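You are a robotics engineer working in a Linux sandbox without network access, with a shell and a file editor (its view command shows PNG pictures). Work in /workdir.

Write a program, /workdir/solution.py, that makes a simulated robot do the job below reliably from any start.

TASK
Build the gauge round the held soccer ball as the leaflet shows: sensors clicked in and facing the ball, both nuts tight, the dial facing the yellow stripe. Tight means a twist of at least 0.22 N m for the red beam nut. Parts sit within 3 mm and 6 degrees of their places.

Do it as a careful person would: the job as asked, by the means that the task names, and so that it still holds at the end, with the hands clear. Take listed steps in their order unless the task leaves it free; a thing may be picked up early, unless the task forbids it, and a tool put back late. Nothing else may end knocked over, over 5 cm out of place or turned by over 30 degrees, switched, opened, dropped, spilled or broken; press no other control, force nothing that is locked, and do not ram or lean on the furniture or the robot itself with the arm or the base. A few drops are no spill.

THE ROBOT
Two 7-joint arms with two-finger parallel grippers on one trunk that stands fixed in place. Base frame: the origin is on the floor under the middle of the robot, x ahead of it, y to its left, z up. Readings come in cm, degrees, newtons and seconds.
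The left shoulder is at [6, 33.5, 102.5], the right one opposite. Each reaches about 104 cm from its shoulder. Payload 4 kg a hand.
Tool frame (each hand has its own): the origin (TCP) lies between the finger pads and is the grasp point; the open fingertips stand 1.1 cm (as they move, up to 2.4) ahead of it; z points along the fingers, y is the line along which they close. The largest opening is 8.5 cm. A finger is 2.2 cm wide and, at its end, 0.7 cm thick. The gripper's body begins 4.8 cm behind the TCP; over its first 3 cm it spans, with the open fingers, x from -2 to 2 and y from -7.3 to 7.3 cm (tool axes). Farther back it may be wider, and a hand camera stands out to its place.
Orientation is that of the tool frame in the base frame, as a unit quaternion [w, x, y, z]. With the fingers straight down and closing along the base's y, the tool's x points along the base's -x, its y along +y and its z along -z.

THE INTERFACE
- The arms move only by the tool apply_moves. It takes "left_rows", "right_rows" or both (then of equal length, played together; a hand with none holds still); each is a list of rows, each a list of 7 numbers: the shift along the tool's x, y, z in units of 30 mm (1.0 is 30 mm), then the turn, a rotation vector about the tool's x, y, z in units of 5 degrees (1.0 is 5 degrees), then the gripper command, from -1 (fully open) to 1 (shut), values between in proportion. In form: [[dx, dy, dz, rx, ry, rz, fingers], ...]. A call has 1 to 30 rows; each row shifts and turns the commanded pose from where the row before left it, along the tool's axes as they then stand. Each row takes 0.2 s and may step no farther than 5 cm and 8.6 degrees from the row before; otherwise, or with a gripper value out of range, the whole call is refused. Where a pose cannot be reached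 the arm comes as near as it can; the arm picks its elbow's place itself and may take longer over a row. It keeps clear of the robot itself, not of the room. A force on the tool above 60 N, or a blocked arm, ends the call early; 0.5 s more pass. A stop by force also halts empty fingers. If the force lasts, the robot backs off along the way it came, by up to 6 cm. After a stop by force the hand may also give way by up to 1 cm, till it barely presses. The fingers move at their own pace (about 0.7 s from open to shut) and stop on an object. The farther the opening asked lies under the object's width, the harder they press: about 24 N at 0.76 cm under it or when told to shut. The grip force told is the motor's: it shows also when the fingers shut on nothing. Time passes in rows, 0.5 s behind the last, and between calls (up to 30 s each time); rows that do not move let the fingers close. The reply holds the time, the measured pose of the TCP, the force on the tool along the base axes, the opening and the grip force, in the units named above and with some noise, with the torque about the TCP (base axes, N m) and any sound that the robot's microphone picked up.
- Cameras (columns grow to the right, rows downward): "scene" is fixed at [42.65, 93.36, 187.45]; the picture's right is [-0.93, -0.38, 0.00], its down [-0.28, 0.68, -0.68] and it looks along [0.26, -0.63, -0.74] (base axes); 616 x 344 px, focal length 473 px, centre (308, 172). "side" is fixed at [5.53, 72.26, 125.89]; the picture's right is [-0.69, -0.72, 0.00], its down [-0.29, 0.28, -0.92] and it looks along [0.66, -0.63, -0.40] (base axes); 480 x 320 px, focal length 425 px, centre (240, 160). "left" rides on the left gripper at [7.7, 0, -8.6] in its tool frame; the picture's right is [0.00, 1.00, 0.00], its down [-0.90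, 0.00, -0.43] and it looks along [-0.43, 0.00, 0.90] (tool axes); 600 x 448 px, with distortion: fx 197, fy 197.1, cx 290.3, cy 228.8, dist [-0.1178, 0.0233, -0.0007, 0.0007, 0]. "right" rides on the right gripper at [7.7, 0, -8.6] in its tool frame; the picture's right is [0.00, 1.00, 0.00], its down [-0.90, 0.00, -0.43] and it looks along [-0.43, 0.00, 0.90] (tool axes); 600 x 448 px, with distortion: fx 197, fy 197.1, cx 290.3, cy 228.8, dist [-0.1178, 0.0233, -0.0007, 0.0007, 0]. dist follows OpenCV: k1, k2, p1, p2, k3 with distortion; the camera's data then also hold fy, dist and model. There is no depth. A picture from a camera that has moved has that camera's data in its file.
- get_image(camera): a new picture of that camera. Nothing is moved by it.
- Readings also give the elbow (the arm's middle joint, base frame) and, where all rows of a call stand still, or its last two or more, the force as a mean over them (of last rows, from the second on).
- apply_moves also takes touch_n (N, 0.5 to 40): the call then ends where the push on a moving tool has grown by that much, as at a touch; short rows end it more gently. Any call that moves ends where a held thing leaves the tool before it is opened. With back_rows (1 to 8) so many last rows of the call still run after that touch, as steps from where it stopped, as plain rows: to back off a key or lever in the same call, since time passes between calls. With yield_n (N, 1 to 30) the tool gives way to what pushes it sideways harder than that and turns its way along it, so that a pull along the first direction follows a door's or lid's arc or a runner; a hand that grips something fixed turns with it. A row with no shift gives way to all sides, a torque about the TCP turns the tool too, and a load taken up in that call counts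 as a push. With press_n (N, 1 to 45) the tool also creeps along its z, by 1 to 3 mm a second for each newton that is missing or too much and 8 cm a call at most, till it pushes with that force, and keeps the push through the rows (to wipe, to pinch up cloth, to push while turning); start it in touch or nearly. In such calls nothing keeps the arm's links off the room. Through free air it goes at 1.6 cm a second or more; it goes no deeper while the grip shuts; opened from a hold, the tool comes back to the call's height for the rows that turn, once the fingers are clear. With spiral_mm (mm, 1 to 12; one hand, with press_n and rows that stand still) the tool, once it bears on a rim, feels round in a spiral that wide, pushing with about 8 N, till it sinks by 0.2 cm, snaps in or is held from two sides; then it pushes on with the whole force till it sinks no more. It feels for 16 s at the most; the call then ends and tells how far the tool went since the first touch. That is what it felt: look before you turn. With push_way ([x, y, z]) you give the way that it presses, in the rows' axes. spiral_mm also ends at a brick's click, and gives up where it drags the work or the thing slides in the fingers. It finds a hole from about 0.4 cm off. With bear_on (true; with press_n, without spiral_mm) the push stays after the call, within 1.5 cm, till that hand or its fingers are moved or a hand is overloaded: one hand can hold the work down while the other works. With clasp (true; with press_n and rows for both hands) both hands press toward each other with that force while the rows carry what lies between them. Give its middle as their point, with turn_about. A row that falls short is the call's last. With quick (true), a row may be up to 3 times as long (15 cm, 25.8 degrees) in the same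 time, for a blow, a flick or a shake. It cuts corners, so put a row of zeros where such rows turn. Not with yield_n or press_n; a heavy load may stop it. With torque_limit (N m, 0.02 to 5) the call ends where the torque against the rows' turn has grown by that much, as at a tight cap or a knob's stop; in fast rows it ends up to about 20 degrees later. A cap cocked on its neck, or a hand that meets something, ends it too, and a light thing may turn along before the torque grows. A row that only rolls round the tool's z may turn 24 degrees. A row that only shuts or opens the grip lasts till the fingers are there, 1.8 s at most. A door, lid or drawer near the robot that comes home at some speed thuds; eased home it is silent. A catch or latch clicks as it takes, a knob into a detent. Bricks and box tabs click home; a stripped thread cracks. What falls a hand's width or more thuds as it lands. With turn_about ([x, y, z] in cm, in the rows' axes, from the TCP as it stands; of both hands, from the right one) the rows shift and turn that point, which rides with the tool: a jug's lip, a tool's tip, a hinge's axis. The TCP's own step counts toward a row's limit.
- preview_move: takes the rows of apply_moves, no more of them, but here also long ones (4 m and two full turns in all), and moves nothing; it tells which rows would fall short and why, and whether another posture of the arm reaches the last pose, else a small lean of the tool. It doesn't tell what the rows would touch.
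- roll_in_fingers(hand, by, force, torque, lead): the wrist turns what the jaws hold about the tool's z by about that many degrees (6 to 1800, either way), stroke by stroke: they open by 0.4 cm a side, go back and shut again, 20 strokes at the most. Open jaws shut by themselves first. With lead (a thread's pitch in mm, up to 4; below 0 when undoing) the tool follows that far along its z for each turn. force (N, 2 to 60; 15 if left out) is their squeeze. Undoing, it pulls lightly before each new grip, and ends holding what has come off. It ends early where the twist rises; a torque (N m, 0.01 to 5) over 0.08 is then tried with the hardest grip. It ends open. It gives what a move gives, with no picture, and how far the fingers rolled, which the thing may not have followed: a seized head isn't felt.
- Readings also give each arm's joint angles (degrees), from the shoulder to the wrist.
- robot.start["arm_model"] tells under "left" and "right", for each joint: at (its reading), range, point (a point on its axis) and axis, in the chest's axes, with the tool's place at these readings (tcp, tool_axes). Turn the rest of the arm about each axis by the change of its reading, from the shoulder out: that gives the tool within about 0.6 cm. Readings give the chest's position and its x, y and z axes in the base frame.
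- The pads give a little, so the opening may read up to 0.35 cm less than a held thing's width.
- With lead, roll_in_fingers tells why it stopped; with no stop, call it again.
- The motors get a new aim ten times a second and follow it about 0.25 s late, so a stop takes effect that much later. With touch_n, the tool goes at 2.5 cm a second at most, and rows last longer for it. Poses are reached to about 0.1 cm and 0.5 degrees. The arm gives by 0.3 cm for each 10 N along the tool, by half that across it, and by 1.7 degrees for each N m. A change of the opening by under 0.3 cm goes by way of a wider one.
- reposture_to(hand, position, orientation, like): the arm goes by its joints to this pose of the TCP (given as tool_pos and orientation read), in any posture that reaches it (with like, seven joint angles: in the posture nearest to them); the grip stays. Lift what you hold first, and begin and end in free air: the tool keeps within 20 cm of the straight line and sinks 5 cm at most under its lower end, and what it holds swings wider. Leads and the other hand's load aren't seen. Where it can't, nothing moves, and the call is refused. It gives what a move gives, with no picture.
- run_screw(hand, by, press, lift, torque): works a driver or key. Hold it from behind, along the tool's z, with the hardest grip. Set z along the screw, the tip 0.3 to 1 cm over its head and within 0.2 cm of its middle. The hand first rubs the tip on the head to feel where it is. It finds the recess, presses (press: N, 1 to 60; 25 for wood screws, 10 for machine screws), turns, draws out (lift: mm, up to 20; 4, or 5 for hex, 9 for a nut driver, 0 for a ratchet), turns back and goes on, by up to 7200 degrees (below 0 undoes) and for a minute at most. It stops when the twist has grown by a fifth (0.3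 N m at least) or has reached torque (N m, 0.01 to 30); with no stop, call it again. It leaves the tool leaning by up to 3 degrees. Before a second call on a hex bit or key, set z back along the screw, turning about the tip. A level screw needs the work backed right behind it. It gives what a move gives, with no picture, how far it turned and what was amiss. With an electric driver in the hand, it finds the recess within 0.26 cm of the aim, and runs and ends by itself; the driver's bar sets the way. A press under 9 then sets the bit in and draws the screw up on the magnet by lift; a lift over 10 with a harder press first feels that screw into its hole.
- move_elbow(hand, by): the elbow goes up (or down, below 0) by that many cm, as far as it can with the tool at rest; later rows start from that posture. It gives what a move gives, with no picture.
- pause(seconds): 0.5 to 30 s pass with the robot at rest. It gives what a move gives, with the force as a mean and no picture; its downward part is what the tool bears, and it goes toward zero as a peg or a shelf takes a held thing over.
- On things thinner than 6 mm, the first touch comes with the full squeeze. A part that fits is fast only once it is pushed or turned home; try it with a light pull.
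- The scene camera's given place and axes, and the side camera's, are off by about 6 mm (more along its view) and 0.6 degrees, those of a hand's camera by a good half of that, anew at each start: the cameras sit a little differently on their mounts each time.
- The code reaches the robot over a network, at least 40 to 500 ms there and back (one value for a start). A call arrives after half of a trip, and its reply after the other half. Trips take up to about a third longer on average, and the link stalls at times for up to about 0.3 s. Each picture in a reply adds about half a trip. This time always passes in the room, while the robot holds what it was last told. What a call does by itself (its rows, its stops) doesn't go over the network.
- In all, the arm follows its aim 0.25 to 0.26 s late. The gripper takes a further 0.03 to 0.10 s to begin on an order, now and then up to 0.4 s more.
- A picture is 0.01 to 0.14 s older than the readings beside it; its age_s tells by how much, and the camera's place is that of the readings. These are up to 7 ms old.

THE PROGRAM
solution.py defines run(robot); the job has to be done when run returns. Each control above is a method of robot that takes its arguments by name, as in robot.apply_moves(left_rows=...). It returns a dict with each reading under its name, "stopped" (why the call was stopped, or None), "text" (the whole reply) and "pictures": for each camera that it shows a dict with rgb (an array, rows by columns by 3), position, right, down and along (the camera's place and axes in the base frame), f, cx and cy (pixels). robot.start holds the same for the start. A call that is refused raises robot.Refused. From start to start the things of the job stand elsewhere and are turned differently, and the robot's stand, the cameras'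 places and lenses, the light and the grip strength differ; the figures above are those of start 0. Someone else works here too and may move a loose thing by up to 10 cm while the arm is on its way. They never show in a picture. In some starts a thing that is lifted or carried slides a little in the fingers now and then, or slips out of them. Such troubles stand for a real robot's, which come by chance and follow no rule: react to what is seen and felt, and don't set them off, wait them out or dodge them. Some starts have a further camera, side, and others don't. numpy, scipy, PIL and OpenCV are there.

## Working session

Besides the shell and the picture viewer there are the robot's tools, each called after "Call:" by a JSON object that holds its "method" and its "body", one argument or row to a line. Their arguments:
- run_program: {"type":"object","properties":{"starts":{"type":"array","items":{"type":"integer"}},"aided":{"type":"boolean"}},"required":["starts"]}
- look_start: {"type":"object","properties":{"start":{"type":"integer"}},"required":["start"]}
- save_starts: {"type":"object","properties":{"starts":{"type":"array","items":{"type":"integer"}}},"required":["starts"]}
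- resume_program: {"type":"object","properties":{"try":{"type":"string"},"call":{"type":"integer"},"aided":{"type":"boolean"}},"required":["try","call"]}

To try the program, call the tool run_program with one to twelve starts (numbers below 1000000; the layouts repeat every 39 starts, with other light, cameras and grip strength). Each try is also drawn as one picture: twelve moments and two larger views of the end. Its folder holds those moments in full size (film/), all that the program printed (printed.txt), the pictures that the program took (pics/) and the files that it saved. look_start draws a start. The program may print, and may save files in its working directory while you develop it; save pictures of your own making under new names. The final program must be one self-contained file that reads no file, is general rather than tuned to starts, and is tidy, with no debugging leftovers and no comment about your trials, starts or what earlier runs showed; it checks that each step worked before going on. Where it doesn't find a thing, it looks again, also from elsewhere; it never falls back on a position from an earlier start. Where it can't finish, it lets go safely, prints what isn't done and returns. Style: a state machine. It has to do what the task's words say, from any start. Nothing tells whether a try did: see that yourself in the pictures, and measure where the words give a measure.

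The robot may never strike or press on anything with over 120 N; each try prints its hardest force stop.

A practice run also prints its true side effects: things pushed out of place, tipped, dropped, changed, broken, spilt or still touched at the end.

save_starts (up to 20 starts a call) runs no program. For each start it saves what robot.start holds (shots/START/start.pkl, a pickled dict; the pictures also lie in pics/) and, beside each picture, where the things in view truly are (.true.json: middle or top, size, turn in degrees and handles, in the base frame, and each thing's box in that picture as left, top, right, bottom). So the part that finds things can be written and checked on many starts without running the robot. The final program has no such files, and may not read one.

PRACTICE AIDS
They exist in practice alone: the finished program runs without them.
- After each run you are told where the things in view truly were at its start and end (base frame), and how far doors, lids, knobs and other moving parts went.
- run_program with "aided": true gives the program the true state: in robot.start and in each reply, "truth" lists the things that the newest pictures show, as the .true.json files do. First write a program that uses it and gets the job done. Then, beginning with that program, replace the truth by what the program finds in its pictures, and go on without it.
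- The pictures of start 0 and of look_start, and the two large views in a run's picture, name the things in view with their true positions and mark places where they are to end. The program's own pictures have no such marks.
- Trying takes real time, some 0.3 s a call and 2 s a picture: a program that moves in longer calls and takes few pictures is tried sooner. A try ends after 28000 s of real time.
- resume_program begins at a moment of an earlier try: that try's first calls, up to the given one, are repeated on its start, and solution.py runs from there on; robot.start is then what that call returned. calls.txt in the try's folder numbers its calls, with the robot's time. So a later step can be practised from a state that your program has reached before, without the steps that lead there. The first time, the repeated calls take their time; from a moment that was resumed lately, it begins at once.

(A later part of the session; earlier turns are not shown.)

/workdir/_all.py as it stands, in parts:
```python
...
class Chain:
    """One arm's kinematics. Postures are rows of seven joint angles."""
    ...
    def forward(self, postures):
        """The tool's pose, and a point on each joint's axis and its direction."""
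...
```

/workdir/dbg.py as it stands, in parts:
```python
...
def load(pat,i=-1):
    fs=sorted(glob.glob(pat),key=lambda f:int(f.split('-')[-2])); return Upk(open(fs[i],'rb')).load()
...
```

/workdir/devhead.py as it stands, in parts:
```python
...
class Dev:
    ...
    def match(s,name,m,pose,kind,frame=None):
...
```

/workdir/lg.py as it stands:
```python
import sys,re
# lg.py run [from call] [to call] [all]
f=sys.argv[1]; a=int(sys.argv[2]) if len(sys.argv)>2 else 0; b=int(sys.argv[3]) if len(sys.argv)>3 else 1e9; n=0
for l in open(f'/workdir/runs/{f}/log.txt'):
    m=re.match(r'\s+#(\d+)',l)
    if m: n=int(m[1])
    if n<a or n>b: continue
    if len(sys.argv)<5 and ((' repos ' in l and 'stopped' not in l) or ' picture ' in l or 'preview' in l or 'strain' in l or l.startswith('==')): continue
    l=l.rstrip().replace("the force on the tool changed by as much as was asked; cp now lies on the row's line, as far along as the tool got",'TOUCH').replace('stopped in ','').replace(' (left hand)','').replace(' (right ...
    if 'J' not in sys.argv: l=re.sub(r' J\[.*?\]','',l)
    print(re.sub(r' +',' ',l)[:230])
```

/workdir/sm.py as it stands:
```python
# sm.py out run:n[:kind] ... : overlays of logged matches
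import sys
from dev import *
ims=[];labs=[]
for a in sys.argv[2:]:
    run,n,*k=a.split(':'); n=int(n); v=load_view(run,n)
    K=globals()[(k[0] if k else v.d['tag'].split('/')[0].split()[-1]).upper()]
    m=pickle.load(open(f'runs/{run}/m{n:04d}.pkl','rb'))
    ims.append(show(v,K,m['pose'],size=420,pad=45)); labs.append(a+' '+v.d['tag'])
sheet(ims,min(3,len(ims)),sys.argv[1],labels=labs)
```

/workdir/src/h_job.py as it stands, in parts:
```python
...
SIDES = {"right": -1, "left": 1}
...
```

```bash
cd /workdir; grep -n -B12 -A6 "SETBACK.*blocked" runs/025_start29/log.txt | cut -c1-300; grep -n -B6 -A8 "SETBACK the fingers met" runs/025_start29/log.txt | cut -c1-220
```

```text
164-  #83 t185.7 l repos  p[ 71.4   34.55 103.46] F[-0.3, 0.7, 0.8] T[-0.01, -0.01, -0.01] w4.85/0.1 J[-39, 31, -46, 110, -28, -15, 6]  
165-  swung off 3.80
166-  #84 t188.8 l repos  p[ 60.34  41.52 116.08] F[0.0, 0.2, 0.1] T[0.0, -0.01, 0.02] w4.85/0.1 J[-88, 16, -78, 106, -22, 21, 20]  
167-  swung off 2.13
168-  #85 t191.6 l repos  p[ 46.05  44.97 111.  ] F[-0.8, -0.4, 0.0] T[0.02, -0.01, -0.01] w4.85/0.0 J[-128, 2, -104, 101, -10, 57, 29]  
169-  swung off 9.37
170-  preview every row is in reach
171-  #87 t193.5 l apply4  p[ 42.01  38.08 108.  ] F[-0.5, 0.0, -0.4] T[-0.01, 0.02, 0.01] w4.85/0.1 J[-134, 14, -131, 113, 10, 51, 0]  
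172-  #88 t194.8 r apply1  p[ 41.97 -41.96 107.94] F[-0.03, -0.12, 0.05] T[-0.02, 0.03, 0.0] w5.85/0.0 J[0, -9, 19, 113, -6, 52, 22]  
173-  strain 0.73 0.88
174-  preview every row is in reach
175-  #90 t200.7 r apply11  p[ 68.59 -46.97  90.55] F[0.0, 0.0, 0.3] T[-0.03, 0.04, -0.02] w5.85/0.0 J[-59, 55, -60, 114, -35, -28, 77] stopped in row 11 (right hand): the arm was blocked (upper arm on something outside); cp is now the measured one the right upper arm leant on something, up to 42 N|
176:SETBACK stopped in row 11 (right hand): the arm was blocked (upper arm on something outside); the commanded pose is now the measured one
177-== right spacer/recover n 90 cpu 79 mem 256
178-== right spacer/look_round n 90 cpu 79 mem 256
179-== right spacer/next_step n 90 cpu 79 mem 256
180-== right spacer/plan n 90 cpu 79 mem 256
181-plan True right 3.12 0.28 p[ 77.  -47.   79.2] yaw2 pitch60 camup 5.80 -> p[ 71.  -27.4  85.4] yaw-0 pitch60 camup 5.80
182-  route 16 risk 3.7 [[76, -46, 85], [74, -42, 91], [72, -38, 97], [71, -36, 105], [71, -33, 112], [71, -27, 114]]
441-  preview every row is in reach
442-  #219 t612.6 r apply6  p[ 70.85 -42.63  85.08] F[0.1, 0.6, 0.4] T[0.0, 0.03, 0.01] w6.48/0.1 J[8, 62, 48, 51, 138, -81, 118]  hardest press of base, trunk or arm so far: 41 N|stops so far: 1
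443-  #220 picture right
444-  match approach [0.04 0.06 0.  ][0. 0. 0.] sup 0.68 n 124 sc 0.51 ERR [-1.7  -1.98  0.07] tilt 0/180
445-== left carrier/pick n 220 cpu 268 mem 256
446-  #221 t617.8 r apply5 {'touch_n': 6} p[ 70.98 -42.6   78.32] F[-0.6, 0.7, 2.5] T[-0.01, -0.09, 0.01] w6.54/0.1 J[8, 67, 46, 54, 136, -73, 120] stopped in row 5 (right hand): the force on the tool changed by as much 
447:SETBACK the fingers met something on their way to it
448-== left carrier/recover n 221 cpu 268 mem 256
449-  #222 t622.0 r apply4 {'touch_n': 10} p[ 70.81 -42.58  86.28] F[-0.7, 0.0, 0.3] T[-0.01, 0.0, -0.02] w6.5/0.0 J[8, 61, 48, 50, 139, -81, 117]  hardest press of base, trunk or arm so far: 41 N|stops so far: 1
450-== left carrier/look_round n 222 cpu 268 mem 256
451-  #223 t623.1 r apply1  p[ 70.81 -42.57  86.26] F[-0.32, 0.11, 0.28] T[0.03, 0.01, 0.01] w8.48/0.1 J[8, 61, 48, 50, 139, -81, 117]  hardest press of base, trunk or arm so far: 41 N|stops so far: 1
452-  strain inf 1.30
453-  strain 0.00 1.30
454-  preview every row is in reach
455-  #225 t630.6 r apply30  p[ 60.57 -44.76  91.61] F[0.2, 0.6, -0.2] T[0.02, 0.03, -0.03] w8.48/0.2 J[15, 51, 71, 89, 111, -83, -25]  hardest press of base, trunk or arm so far: 41 N|stops so far: 1
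```

```bash
cd /workdir; export OPENBLAS_NUM_THREADS=1; cat > t37.py <<'EOF'
from dev import *
import re
ch={h:Chain(pickle.load(open('shots/0/start.pkl','rb')),h) for h in SIDES}
for f in sorted(glob.glob('runs/02[3-5]_*/log.txt')):
    prev=None; tag=''
    for l in open(f):
        if l.startswith('=='): tag=l.split(' n ')[0]
        m=re.match(r'\s+#(\d+) t\S+ r (\w+).*J(\[.*?\])',l)
        if m:
            q=np.array(eval(m[3]),float); e=ch['right'].forward(q[None])[1][0,3]
            if e[1]<-55 and (prev is None or abs(prev[1]-e[1])>1.5): print(f[5:-8],m[1],m[2],tag,prev.round(),'->',e.round(),q)
            prev=e
EOF
python3 t37.py; grep -h "posture off" runs/025*/log.txt | wc -l;  grep -h "posture off" runs/025*/log.txt | head -30; grep -l "leant" runs/0*/log.txt
```

```text
025_start18 16 apply8 == /survey [ 24. -38. 140.] -> [ 31. -55. 128.] [-40.  54. -56.  73.  29.  60.  45.]
025_start20 16 apply8 == /survey [ 25. -39. 140.] -> [ 32. -56. 127.] [-40.  55. -58.  72.  31.  62.  45.]
025_start24 16 apply8 == /survey [ 25. -40. 139.] -> [ 32. -56. 126.] [-40.  56. -61.  72.  34.  62.  42.]
025_start29 90 apply11 == right spacer/approach [ -0. -34. 144.] -> [ 23. -63. 127.] [-59.  55. -60. 114. -35. -28.  77.]
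54
  posture off [-85. -12. -50. 112. -28.  58.  45.] [-78. -11. -46. 112. -24.  56.  42.]
  posture off [-164.  -41. -158.   77.  -37.   57.   73.] [-155.  -45. -140.   76.  -50.   64.   81.]
  posture off [-113.  -72. -119.   99. -163.   -6.   85.] [-113.  -71. -120.   99. -154.   -7.   77.]
  posture off [  8.  24.  44. 133.  80. -31. -62.] [  1.  22.  35. 132.  81. -27. -62.]
  posture off [-24.  41. -24. 123. -14. -33.  26.] [-19.  40. -17. 123.  -8. -32.  17.]
  posture off [-143.  -62. -129.  125. -160.   53.  125.] [-140.  -65. -123.  125. -157.   55.  118.]
  posture off [-91. -14. -53. 112. -30.  59.  48.] [-82. -11. -49. 111. -26.  57.  43.]
  posture off [ 26.  59.  40. 108.   9. -38. -43.] [ 18.  55.  27. 108.   0. -37. -26.]
  posture off [-46.  86. -68.  71.  13.  61.  97.] [-46.  89. -74.  71.  20.  62.  92.]
  posture off [ -1.  41. -14.  76.  -7.  50.  51.] [ -4.  42. -20.  76.  -1.  49.  46.]
  posture off [-35.  74. -25.  56. -28.  83. 127.] [-43.  82. -52.  56.  -2.  79. 112.]
  posture off [ 28.  57.  43. 128.  24. -60. -42.] [ 17.  52.  26. 128.  17. -55. -25.]
  posture off [ 10.  44.  43. 104. -71.  64. 131.] [  6.  42.  36. 104. -68.  60. 129.]
  posture off [ 67. -25.  53. 115.  30.  58. -24.] [ 48. -17.  44. 115.  16.  53.  -8.]
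  posture off [ 22.  54.  41. 113.   5. -36. -40.] [ 15.  50.  30. 113.  -4. -36. -24.]
  posture off [ -4.  49.   6. 123.  17. -48.  -8.] [ -8.  49.   0. 123.  14. -47.  -2.]
  posture off [  5.  46.  38.  95. -63.  68. 133.] [ -0.  44.  28.  96. -58.  63. 130.]
  posture off [-26.  64. -40. 107. 105. -25. -24.] [-20.  60. -30. 108.  98. -34. -21.]
  posture off [ -11.   25.   22.  133. -121.   27.  138.] [  -2.   27.   35.  133. -116.   33.  132.]
  posture off [ -7.  65. -45.  46.  41.  81. -26.] [ -9.  67. -52.  46.  46.  83. -28.]
  posture off [-66.  -9. -37. 112. -21.  55.  38.] [-56.  -8. -29. 112. -19.  54.  35.]
  posture off [  53.   16.   66.   99.  159.  -56. -161.] [  60.   22.   82.  100.  148.  -60. -151.]
  posture off [-41.  -8. -16. 112. -15.  53.  31.] [-33.  -8.  -9. 112. -14.  53.  30.]
  posture off [-29.  42. -38. 118. -57.  12. 117.] [-32.  43. -43. 117. -42.  10. 102.]
  posture off [ 32.  61.  50. 123.  28. -58. -51.] [ 37.  67.  58. 123.  30. -63. -61.]
  posture off [ 22.  64.  53. 110.  53. -78. -47.] [ 27.  70.  63. 111.  50. -86. -54.]
  posture off [ -9.  42.   9.  74. 151. -61. -96.] [ -6.  42.  16.  75. 147. -62. -93.]
  posture off [ -2.  49.   8. 124.  18. -50.  -9.] [ -6.  49.   1. 124.  16. -49.  -3.]
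  posture off [  69.   65.    8.   74.   60.   66. -133.] [  85.   70.   41.   75.   28.   51. -115.]
  posture off [  -3.   31.   46.  130. -104.   45.  129.] [ -12.   28.   33.  131. -106.   38.  132.]
runs/012_start1/log.txt
runs/012_start3/log.txt
runs/019_start1/log.txt
runs/019_start2/log.txt
runs/019_start3/log.txt
runs/019_start4/log.txt
runs/019_start5/log.txt
runs/019_start7/log.txt
runs/025_start29/log.txt
```

```bash
cd /workdir; python3 lg.py 025_start29 195 240 | cut -c1-190; export OPENBLAS_NUM_THREADS=1; python3 sm.py o.png 025_start29:220
```

```text
 #196 t524.1 r apply8 p[ 57.14 -24.65 79.99] F[-0.5 -0.1 -0.1] T[-0.03 0.01 0.0] w6.22/0.1 hardest press of base trunk or arm so far: 41 N|stops so far: 1
 match approach [-0.01 0.04 -0. ][-0. -0. 0.1] sup 0.93 n 168 sc 0.74 ERR [-0.16 -0. 0. ] tilt 0/0
 #198 t529.0 r apply6 {touch_n: 6} p[ 60.77 -31.06 77.17] F[-0.1 0.2 -0.1] T[-0.01 -0.01 0.01] w6.22/0.0 hardest press of base trunk or arm so far: 41 N|stops so far: 1
 match alone [-0.01 0.01 -0.01][-0. -0. 0.] sup 0.91 n 163 sc 0.71 ERR [-0.17 0. -0. ] tilt 0/0
 match between [-0. -0.01 -0.01][-0. -0. -0.1] sup 0.91 n 461 sc 0.76 ERR [-0.16 -0.01 -0.01] tilt 0/0
 #200 t531.5 r apply1 p[ 60.76 -31.01 77.2 ] F[-0.01 0.04 -0.07] T[0.02 -0.01 0.01] w4.4/36.5 hardest press of base trunk or arm so far: 41 N|stops so far: 1
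 #201 t538.4 r apply30 p[ 76.2 -39.28 90.56] F[0.3 0.2 -0.6] T[-0.01 0.03 0.02] w4.4/36.2 hardest press of base trunk or arm so far: 41 N|stops so far: 1
 #202 t542.3 r apply16 p[ 71.6 -27.95 111.56] F[0.5 -0.4 -0.8] T[0.03 0.02 -0.01] w4.4/36.6 hardest press of base trunk or arm so far: 41 N|stops so far: 1
 match hold [ 0.07 -0.01 0.07][ 0.1 -0.5 -0.1] sup 0.77 n 113 sc 0.52 ERR [-0.02 -0.09 -0.02] tilt 0/1 prior [-0.01 -0.16 -0.04]
 #204 t544.1 r apply1 p[ 71.67 -28.12 111.5 ] F[-1.1 0.2 -0.8] T[-0.04 -0.02 0.0] w4.4/36.4 hardest press of base trunk or arm so far: 41 N|stops so far: 1
 #205 t545.0 r apply1 p[ 71.68 -28.11 111.51] F[0.6 -0.2 -1.2] T[0.0 -0.02 0.0] w4.4/36.8 hardest press of base trunk or arm so far: 41 N|stops so far: 1
 #206 t546.0 r apply1 p[ 71.68 -28.1 111.51] F[0.0 -0.2 -0.5] T[-0.03 0.01 -0.01] w4.4/36.2 hardest press of base trunk or arm so far: 41 N|stops so far: 1
 #207 t552.7 r apply30 {touch_n: 5} p[ 71.77 -28.1 99.44] F[-0.1 0.2 -0.2] T[-0.02 0.01 -0.01] w4.4/36.6 hardest press of base trunk or arm so far: 41 N|stops so far: 1
 #208 t558.8 r apply30 {touch_n: 5} p[ 71.79 -28.14 89.4 ] F[0.2 -0.5 0.0] T[-0.01 0.03 0.02] w4.4/36.4 row 27: TOUCH hardest press of base trunk or arm so far: 41 N|stops so far: 1
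height -0.01
 #209 t560.0 r apply1 p[ 71.78 -28.13 89.4 ] F[-0.02 -0.27 -0.12] T[-0.01 -0.02 0.02] w6.2/0.0 hardest press of base trunk or arm so far: 41 N|stops so far: 1
 #210 t561.7 r apply5 p[ 71.84 -29.05 97.34] F[0.2 0.3 0.3] T[-0.02 0.01 -0.01] w6.2/0.0 hardest press of base trunk or arm so far: 41 N|stops so far: 1
 match inspect [ 0.09 -0.03 -0.03][-0.2 0.1 -0.3] sup 0.91 n 79 sc 0.20 ERR [-0.02 -0.11 -0.03] tilt 0/0
plan False right 5.12 0.16 p[ 70.8 -42.7 77. ] yaw101 pitch0 camdown 6.50 -> p[58. 2.1 77. ] yaw11 pitch0 camdown 6.50
 route 40 risk 5.7 [[70 -42 79] [67 -38 81] [64 -34 82] [62 -30 84] [59 -26 86] [57 -23 86] [56 -20 84] [55 -17 83] [54 -13 82] [54 -9 81] [55 -5 82] [55 -1 82] [57 1 81] [58 2 80]]
 #212 t593.0 r apply1 p[ 71.84 -29.02 97.29] F[0.09 -0.02 0.04] T[0.01 -0.02 0.0] w6.48/0.0 hardest press of base trunk or arm so far: 41 N|stops so far: 1
 #214 t597.3 r apply7 p[ 71.85 -29.08 105.34] F[-0.2 -0.1 0.4] T[0.01 -0.02 -0.01] w6.48/0.1 hardest press of base trunk or arm so far: 41 N|stops so far: 1
 swung off 2.07
 swung off 0.32
 swung off 1.98
 #219 t612.6 r apply6 p[ 70.85 -42.63 85.08] F[0.1 0.6 0.4] T[0.0 0.03 0.01] w6.48/0.1 hardest press of base trunk or arm so far: 41 N|stops so far: 1
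 match approach [0.04 0.06 0. ][0. 0. 0.] sup 0.68 n 124 sc 0.51 ERR [-1.7 -1.98 0.07] tilt 0/180
 #221 t617.8 r apply5 {touch_n: 6} p[ 70.98 -42.6 78.32] F[-0.6 0.7 2.5] T[-0.01 -0.09 0.01] w6.54/0.1 row 5: TOUCH hardest press of base trunk or arm so far: 41 N|stops so far: 1
SETBACK the fingers met something on their way to it
 #222 t622.0 r apply4 {touch_n: 10} p[ 70.81 -42.58 86.28] F[-0.7 0.0 0.3] T[-0.01 0.0 -0.02] w6.5/0.0 hardest press of base trunk or arm so far: 41 N|stops so far: 1
 #223 t623.1 r apply1 p[ 70.81 -42.57 86.26] F[-0.32 0.11 0.28] T[0.03 0.01 0.01] w8.48/0.1 hardest press of base trunk or arm so far: 41 N|stops so far: 1
 #225 t630.6 r apply30 p[ 60.57 -44.76 91.61] F[0.2 0.6 -0.2] T[0.02 0.03 -0.03] w8.48/0.2 hardest press of base trunk or arm so far: 41 N|stops so far: 1
 #226 t634.4 r apply15 p[ 55.62 -45.72 94.1 ] F[-0.2 -0.3 0.5] T[0.02 -0.01 -0.02] w8.48/0.0 hardest press of base trunk or arm so far: 41 N|stops so far: 1
 #229 t637.9 r apply10 p[ 66.61 -37.87 91.03] F[1.2 0.2 -0.3] T[0.02 0.03 -0.06] w8.48/0.1 hardest press of base trunk or arm so far: 41 N|stops so far: 1
 found carrier [ 72.7 -41.1 75.3] lean 0 yaw 5 sup 0.90 n 334 sc 0.79 true [72.8 -41.0 75.3] tilt 0
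 found carrier [ 72.7 -41.1 75.3] lean 1 yaw 5 sup 0.89 n 330 sc 0.79 true [72.8 -41.0 75.3] tilt 0
 found carrier [ 72.7 -41.1 75.3] lean 0 yaw 5 sup 0.90 n 334 sc 0.79 true [72.8 -41.0 75.3] tilt 0
plan False right 9.40 0.00 p[ 70.9 -41.2 77.4] yaw156 pitch0 camdown 6.20 -> p[ 61.3 -31.8 77.4] yaw-60 pitch0 camup 6.20
 route 24 risk 0.7 [[71 -41 81] [72 -42 81] [73 -42 81] [73 -43 81] [71 -42 81] [68 -40 81] [66 -38 82] [62 -34 82]]
 #231 t669.3 r apply1 p[ 66.6 -37.87 91.08] F[0.11 -0.37 -0.09] T[0.0 0.0 0.01] w6.2/0.0 hardest press of base trunk or arm so far: 41 N|stops so far: 1
 #233 t671.5 r apply3 p[ 66.63 -37.87 99.14] F[0.7 0.3 0.3] T[-0.01 0.03 -0.02] w6.2/0.0 hardest press of base trunk or arm so far: 41 N|stops so far: 1
 swung off 1.54
 swung off 3.83
 swung off 2.02
 swung off 1.74
 #239 t686.7 r apply6 p[ 70.89 -41.23 85.32] F[0.0 -0.2 -0.4] T[0.01 0.03 -0.01] w6.2/0.1 hardest press of base trunk or arm so far: 41 N|stops so far: 1
 match approach [-0.02 0.02 -0. ][-0. -0. 0.1] sup 0.90 n 168 sc 0.73 ERR [-0.16 -0.03 0.04] tilt 0/0
```

View /workdir/o.png

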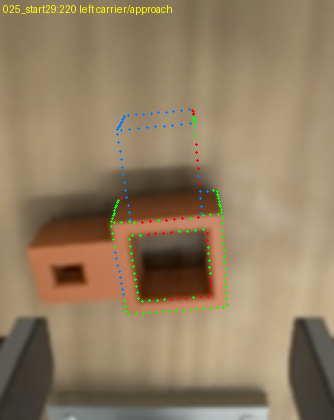

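```bash
cd /workdir; grep -n "found carrier\|review.*carrier\|SETBACK\|/survey" runs/025_start29/log.txt | head -20 | cut -c1-170; echo; grep -h "match approach" runs/02[3-5]*/log.txt | awk '{for(i=1;i<=NF;i++) if($i=="sup") print $(i+1)}' | sort -n | head -30 | tr '\n' ' '; grep "match approach" runs/02[3-5]*/log.txt | grep "sup 0.[0-6]" | cut -c1-190
```

```text
1:== /survey n 0 cpu 1 mem 94
62:  found carrier [ 65.7 -55.4  75.3] lean 0 yaw -89 sup 0.87 n 823 sc 0.77 true [65.8, -55.4, 75.3] tilt 0
63:  found carrier [ 65.8 -39.   75.3] lean 0 yaw -95 sup 0.85 n 959 sc 0.78 true [65.9, -38.9, 75.3] tilt 0
176:SETBACK stopped in row 11 (right hand): the arm was blocked (upper arm on something outside); the commanded pose is now the measured one
324:SETBACK stopped in row 30 (right hand): the held thing left the tool; the commanded pose is now the measured one
336:  found carrier [ 71.8 -25.5  87.6] lean 3 yaw 88 sup 0.33 n 76 sc 0.13 true [72.7, -41.0, 75.3] tilt 0
337:  found carrier [ 71.  -43.   75.4] lean 180 yaw -85 sup 0.77 n 246 sc 0.62 true [72.7, -41.0, 75.3] tilt 0
338:  found carrier [ 71.  -43.   75.4] lean 179 yaw -85 sup 0.78 n 248 sc 0.63 true [72.7, -41.0, 75.3] tilt 0
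339:  found carrier [ 71.  -43.   75.4] lean 180 yaw -85 sup 0.77 n 246 sc 0.62 true [72.7, -41.0, 75.3] tilt 0
447:SETBACK the fingers met something on their way to it
462:  found carrier [ 72.7 -41.1  75.3] lean 0 yaw 5 sup 0.90 n 334 sc 0.79 true [72.8, -41.0, 75.3] tilt 0
463:  found carrier [ 72.7 -41.1  75.3] lean 1 yaw 5 sup 0.89 n 330 sc 0.79 true [72.8, -41.0, 75.3] tilt 0
464:  found carrier [ 72.7 -41.1  75.3] lean 0 yaw 5 sup 0.90 n 334 sc 0.79 true [72.8, -41.0, 75.3] tilt 0
759:SETBACK stopped in row 26 (right hand): the held thing left the tool; the commanded pose is now the measured one
944:SETBACK it does not get tight
1117:SETBACK it does not get tight

0.17 0.22 0.28 0.56 0.58 0.61 0.61 0.62 0.66 0.67 0.67 0.67 0.68 0.68 0.68 0.72 0.72 0.72 0.74 0.74 0.74 0.75 0.75 0.78 0.78 0.78 0.78 0.78 0.79 0.80 runs/025_start19/log.txt:  match approach [ 0.03 -0.08 -0.  ][-0.   0.  -0.2] sup 0.67 n 120 sc 0.81 ERR [-0.18 -0.1  -0.09] tilt 90/90
runs/025_start19/log.txt:  match approach [0.01 0.09 0.  ][ 0.  -0.  -0.4] sup 0.68 n 106 sc 0.80 ERR [-0.17 -0.03 -0.02] tilt 90/90
runs/025_start24/log.txt:  match approach [-0.17  0.02 -0.  ][ 0.  -0.   4.6] sup 0.22 n 32 sc 0.05 ERR [-1.95  6.36  0.  ] tilt 0/0
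runs/025_start25/log.txt:  match approach [ 0.12 -0.13  0.01][-0.  -0.1 -0.2] sup 0.58 n 93 sc 0.76 ERR [ 0.01 -0.09 -0.05] tilt 90/90
runs/025_start25/log.txt:  match approach [ 0.09 -0.24  0.02][ 0.1 -0.1  0.6] sup 0.66 n 122 sc 0.71 ERR [-0.12 -0.12 -0.08] tilt 90/90
runs/025_start26/log.txt:  match approach [ 0.04 -0.3  -0.05][-0.1  0.   0.6] sup 0.61 n 112 sc 0.65 ERR [ 0.   -0.23 -0.16] tilt 90/90
runs/025_start26/log.txt:  match approach [-0.05  0.13 -0.02][ 0.2 -0.  -1.2] sup 0.56 n 89 sc 0.77 ERR [-0.08 -0.08  0.03] tilt 90/90
runs/025_start26/log.txt:  match approach [ 0.08  1.52 -0.01][-0.1 -0.1 10.3] sup 0.28 n 50 sc 0.29 ERR [-2.4  -3.88 -0.01] tilt 0/0
runs/025_start27/log.txt:  match approach [-0.06 -0.1  -0.  ][-0. -0. -0.] sup 0.67 n 124 sc 0.80 ERR [-0.04 -0.13 -0.06] tilt 90/90
runs/025_start27/log.txt:  match approach [-0.6   0.13 -0.02][-0.1  0.  -0.3] sup 0.67 n 121 sc 0.78 ERR [ 0.07 -0.18 -0.06] tilt 90/90
runs/025_start28/log.txt:  match approach [0.03 0.01 0.  ][ 0.  -0.  -0.3] sup 0.62 n 104 sc 0.78 ERR [ 0.08 -0.24 -0.01] tilt 90/90
runs/025_start28/log.txt:  match approach [ 0.05 -0.14 -0.  ][0.  0.  0.2] sup 0.61 n 109 sc 0.76 ERR [ 0.07 -0.27 -0.06] tilt 90/90
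runs/025_start28/log.txt:  match approach [ 0.06 -0.11  0.  ][-0.  -0.  -0.4] sup 0.17 n 30 sc 0.03 ERR [-1.54 -6.04  0.  ] tilt 0/0
runs/025_start29/log.txt:  match approach [-0.   -0.03 -0.  ][ 0.  -0.  -0.2] sup 0.68 n 108 sc 0.78 ERR [-0.05 -0.15  0.04] tilt 90/90
runs/025_start29/log.txt:  match approach [0.04 0.06 0.  ][0. 0. 0.] sup 0.68 n 124 sc 0.51 ERR [-1.7  -1.98  0.07] tilt 0/180
```

```bash
cd /workdir; grep "found \(carrier\|spacer\|beam\|bush\|sensor\|dial\|post\)" runs/0[12]*/log.txt | grep -o "^runs/[^/]*\|found [a-z]*\|true.*" | paste - - - | sort | uniq | awk '{t=$NF; if (t!=0 && !($3=="post" && t==90)) print}' | head -40; grep "found " runs/0[12]*/log.txt | grep -c "true"
```

```text
found carrier	runs/021_start24	found carrier
runs/019_start0	found dial	true [57.2, -49.9, 80.4] tilt 1
runs/019_start0	found sensor	true [71.8, -23.0, 89.8] tilt 2
runs/019_start0	found sensor	true [71.8, 3.3, 89.8] tilt 2
runs/019_start1	found dial	true [56.5, -49.3, 80.4] tilt 1
runs/019_start2	found dial	true [56.3, -54.7, 80.4] tilt 1
runs/019_start3	found dial	true [58.1, -48.2, 80.4] tilt 1
runs/019_start4	found dial	true [55.6, -53.8, 80.4] tilt 1
runs/019_start5	found dial	true [59.6, -52.4, 80.4] tilt 1
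runs/019_start6	found dial	true [56.7, -53.6, 80.4] tilt 1
runs/019_start7	found dial	true [57.2, -52.0, 80.4] tilt 1
runs/020_start10	found dial	true [57.4, -54.9, 80.4] tilt 1
runs/020_start10	found sensor	true [71.9, -23.0, 89.8] tilt 2
runs/020_start11	found dial	true [57.3, -53.7, 80.4] tilt 1
runs/020_start12	found dial	true [58.0, -51.0, 80.4] tilt 1
runs/020_start13	found dial	true [57.2, -55.4, 80.4] tilt 1
runs/020_start14	found dial	true [103.4, -9.6, 75.0] tilt 90
runs/020_start14	found dial	true [56.7, -54.7, 80.4] tilt 1
runs/020_start15	found dial	true [-21.2, -61.0, 1.0] tilt 90
runs/020_start15	found dial	true [58.3, -54.4, 80.4] tilt 1
runs/020_start8	found dial	true [56.2, -48.7, 80.4] tilt 1
runs/020_start9	found dial	true [56.4, -49.9, 80.4] tilt 1
runs/021_start16	found dial	true [56.0, -48.6, 80.4] tilt 1
runs/021_start17	found bush	true [54.5, 3.0, 75.3] tilt 86
runs/021_start17	found dial	true [57.4, -55.1, 80.4] tilt 1
runs/021_start18	found dial	true [56.4, -53.5, 80.4] tilt 1
runs/021_start19	found dial	true [58.8, -53.4, 80.4] tilt 1
runs/021_start19	found spacer	true [93.2, -33.0, 76.0] tilt 90
runs/021_start20	found dial	true [56.1, -51.8, 80.4] tilt 1
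runs/021_start20	found spacer	true [103.0, -32.0, 76.0] tilt 90
runs/021_start21	found dial	true [58.2, -49.6, 80.4] tilt 1
runs/021_start22	found dial	true [56.5, -49.2, 80.4] tilt 1
runs/021_start23	found dial	true [57.3, -49.4, 80.4] tilt 1
runs/021_start23	found dial	true [98.3, -23.0, 75.0] tilt 90
runs/021_start24	found carrier	runs/021_start24
runs/021_start24	found dial	true [57.7, -51.9, 80.4] tilt 1
runs/025_start18	found dial	true [56.4, -53.5, 80.4] tilt 1
runs/025_start19	found dial	true [58.8, -53.4, 80.4] tilt 1
runs/025_start20	found dial	true [56.1, -51.8, 80.4] tilt 1
runs/025_start23	found dial	true [57.3, -49.4, 80.4] tilt 1
1091
```

```bash
cd /workdir; grep "found .*true" runs/0[12]*/log.txt | sed -E 's/^runs\/([^/]*)\/log.txt: *found ([a-z]*) .*lean ([0-9]*) .*(true.*)/\1 \2 lean\3 \4/' | sort -u | awk '{t=$NF; if (t>5 && !($2=="post" && t==90)) print}'; grep -n -B3 -A12 "found carrier" runs/021_start24/log.txt | grep -i "found\|setback" | cut -c1-160 | head
```

```text
020_start14 dial lean10 true [103.4, -9.6, 75.0] tilt 90
020_start14 dial lean90 true [103.4, -9.6, 75.0] tilt 90
020_start14 dial lean93 true [103.4, -9.6, 75.0] tilt 90
020_start15 dial lean0 true [-21.2, -61.0, 1.0] tilt 90
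020_start15 dial lean1 true [-21.2, -61.0, 1.0] tilt 90
020_start15 dial lean100 true [-21.2, -61.0, 1.0] tilt 90
020_start15 dial lean105 true [-21.2, -61.0, 1.0] tilt 90
020_start15 dial lean18 true [-21.2, -61.0, 1.0] tilt 90
020_start15 dial lean3 true [-21.2, -61.0, 1.0] tilt 90
020_start15 dial lean4 true [-21.2, -61.0, 1.0] tilt 90
020_start15 dial lean8 true [-21.2, -61.0, 1.0] tilt 90
020_start15 dial lean85 true [-21.2, -61.0, 1.0] tilt 90
020_start15 dial lean88 true [-21.2, -61.0, 1.0] tilt 90
020_start15 dial lean89 true [-21.2, -61.0, 1.0] tilt 90
020_start15 dial lean90 true [-21.2, -61.0, 1.0] tilt 90
020_start15 dial lean91 true [-21.2, -61.0, 1.0] tilt 90
020_start15 dial lean92 true [-21.2, -61.0, 1.0] tilt 90
021_start17 bush lean0 true [54.5, 3.0, 75.3] tilt 86
021_start17 bush lean177 true [54.5, 3.0, 75.3] tilt 86
021_start17 bush lean180 true [54.5, 3.0, 75.3] tilt 86
021_start17 bush lean70 true [54.5, 3.0, 75.3] tilt 86
021_start17 bush lean86 true [54.5, 3.0, 75.3] tilt 86
021_start19 spacer lean90 true [93.2, -33.0, 76.0] tilt 90
021_start20 spacer lean89 true [103.0, -32.0, 76.0] tilt 90
021_start20 spacer lean90 true [103.0, -32.0, 76.0] tilt 90
021_start23 dial lean2 true [98.3, -23.0, 75.0] tilt 90
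021_start23 dial lean87 true [98.3, -23.0, 75.0] tilt 90
021_start23 dial lean90 true [98.3, -23.0, 75.0] tilt 90
021_start23 dial lean91 true [98.3, -23.0, 75.0] tilt 90
021_start23 dial lean93 true [98.3, -23.0, 75.0] tilt 90
025_start24 nut lean0 true [88.1, -36.1, 74.9] tilt 180
025_start24 nut lean2 true [88.1, -36.1, 74.9] tilt 180
025_start24 sensor lean90 true [78.1, -36.4, 75.2] tilt 90
025_start24 sensor lean93 true [78.1, -36.4, 75.2] tilt 90
025_start25 spacer lean2 true [81.3, -33.7, 76.0] tilt 90
025_start25 spacer lean90 true [81.3, -33.7, 76.0] tilt 90
025_start25 spacer lean91 true [81.3, -33.7, 76.0] tilt 90
025_start27 nut lean0 true [89.8, -37.8, 74.9] tilt 180
025_start27 nut lean15 true [89.8, -37.8, 74.9] tilt 180
025_start27 nut lean4 true [89.8, -37.8, 74.9] tilt 180
025_start29 nut lean0 true [72.4, -37.4, 74.9] tilt 180
025_start29 nut lean3 true [72.4, -37.4, 74.9] tilt 180
57-  found post [70.4 18.  75.4] lean 90 yaw 97 sup 0.61 n 853 sc 0.72 true [70.3, 17.9, 75.5] tilt 90
58-  found spacer [ 83.1 -44.1  77. ] lean 0 yaw -118 sup 0.91 n 785 sc 0.81 true [83.1, -44.0, 77.0] tilt 0
59-  found spacer [ 85.5 -36.5  77. ] lean 0 yaw -77 sup 0.91 n 735 sc 0.81 true [85.5, -36.4, 77.0] tilt 0
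60:  found carrier [ 72.4 -54.7  75.3] lean 0 yaw -102 sup 0.91 n 867 sc 0.77 true [72.4, -54.6, 75.3] tilt 0
61:  found carrier [ 68.3 -38.5  75.3] lean 0 yaw -93 sup 0.89 n 1019 sc 0.77 true [68.3, -38.5, 75.3] tilt 0
62-  found nut [61.4  9.8 74.9] lean 0 yaw 127 sup 0.88 n 316 sc 0.82 true [61.4, 9.8, 74.9] tilt 0
63-  found nut [ 59.2 -32.2  74.9] lean 0 yaw -160 sup 0.87 n 362 sc 0.78 true [59.1, -32.2, 74.9] tilt 0
64-  found bush [58.3  1.9 75.2] lean 0 yaw 69 sup 0.88 n 479 sc 0.74 true [58.3, 1.8, 75.2] tilt 0
65-  found dial [ 57.7 -52.   80.5] lean 0 yaw -6 sup 0.82 n 233 sc 0.69 true [57.7, -51.9, 80.4] tilt 1
66-  found sensor [ 59.1 -39.9  79.3] lean 0 yaw -95 sup 0.92 n 669 sc 0.77 true [59.0, -39.9, 79.3] tilt 0
```

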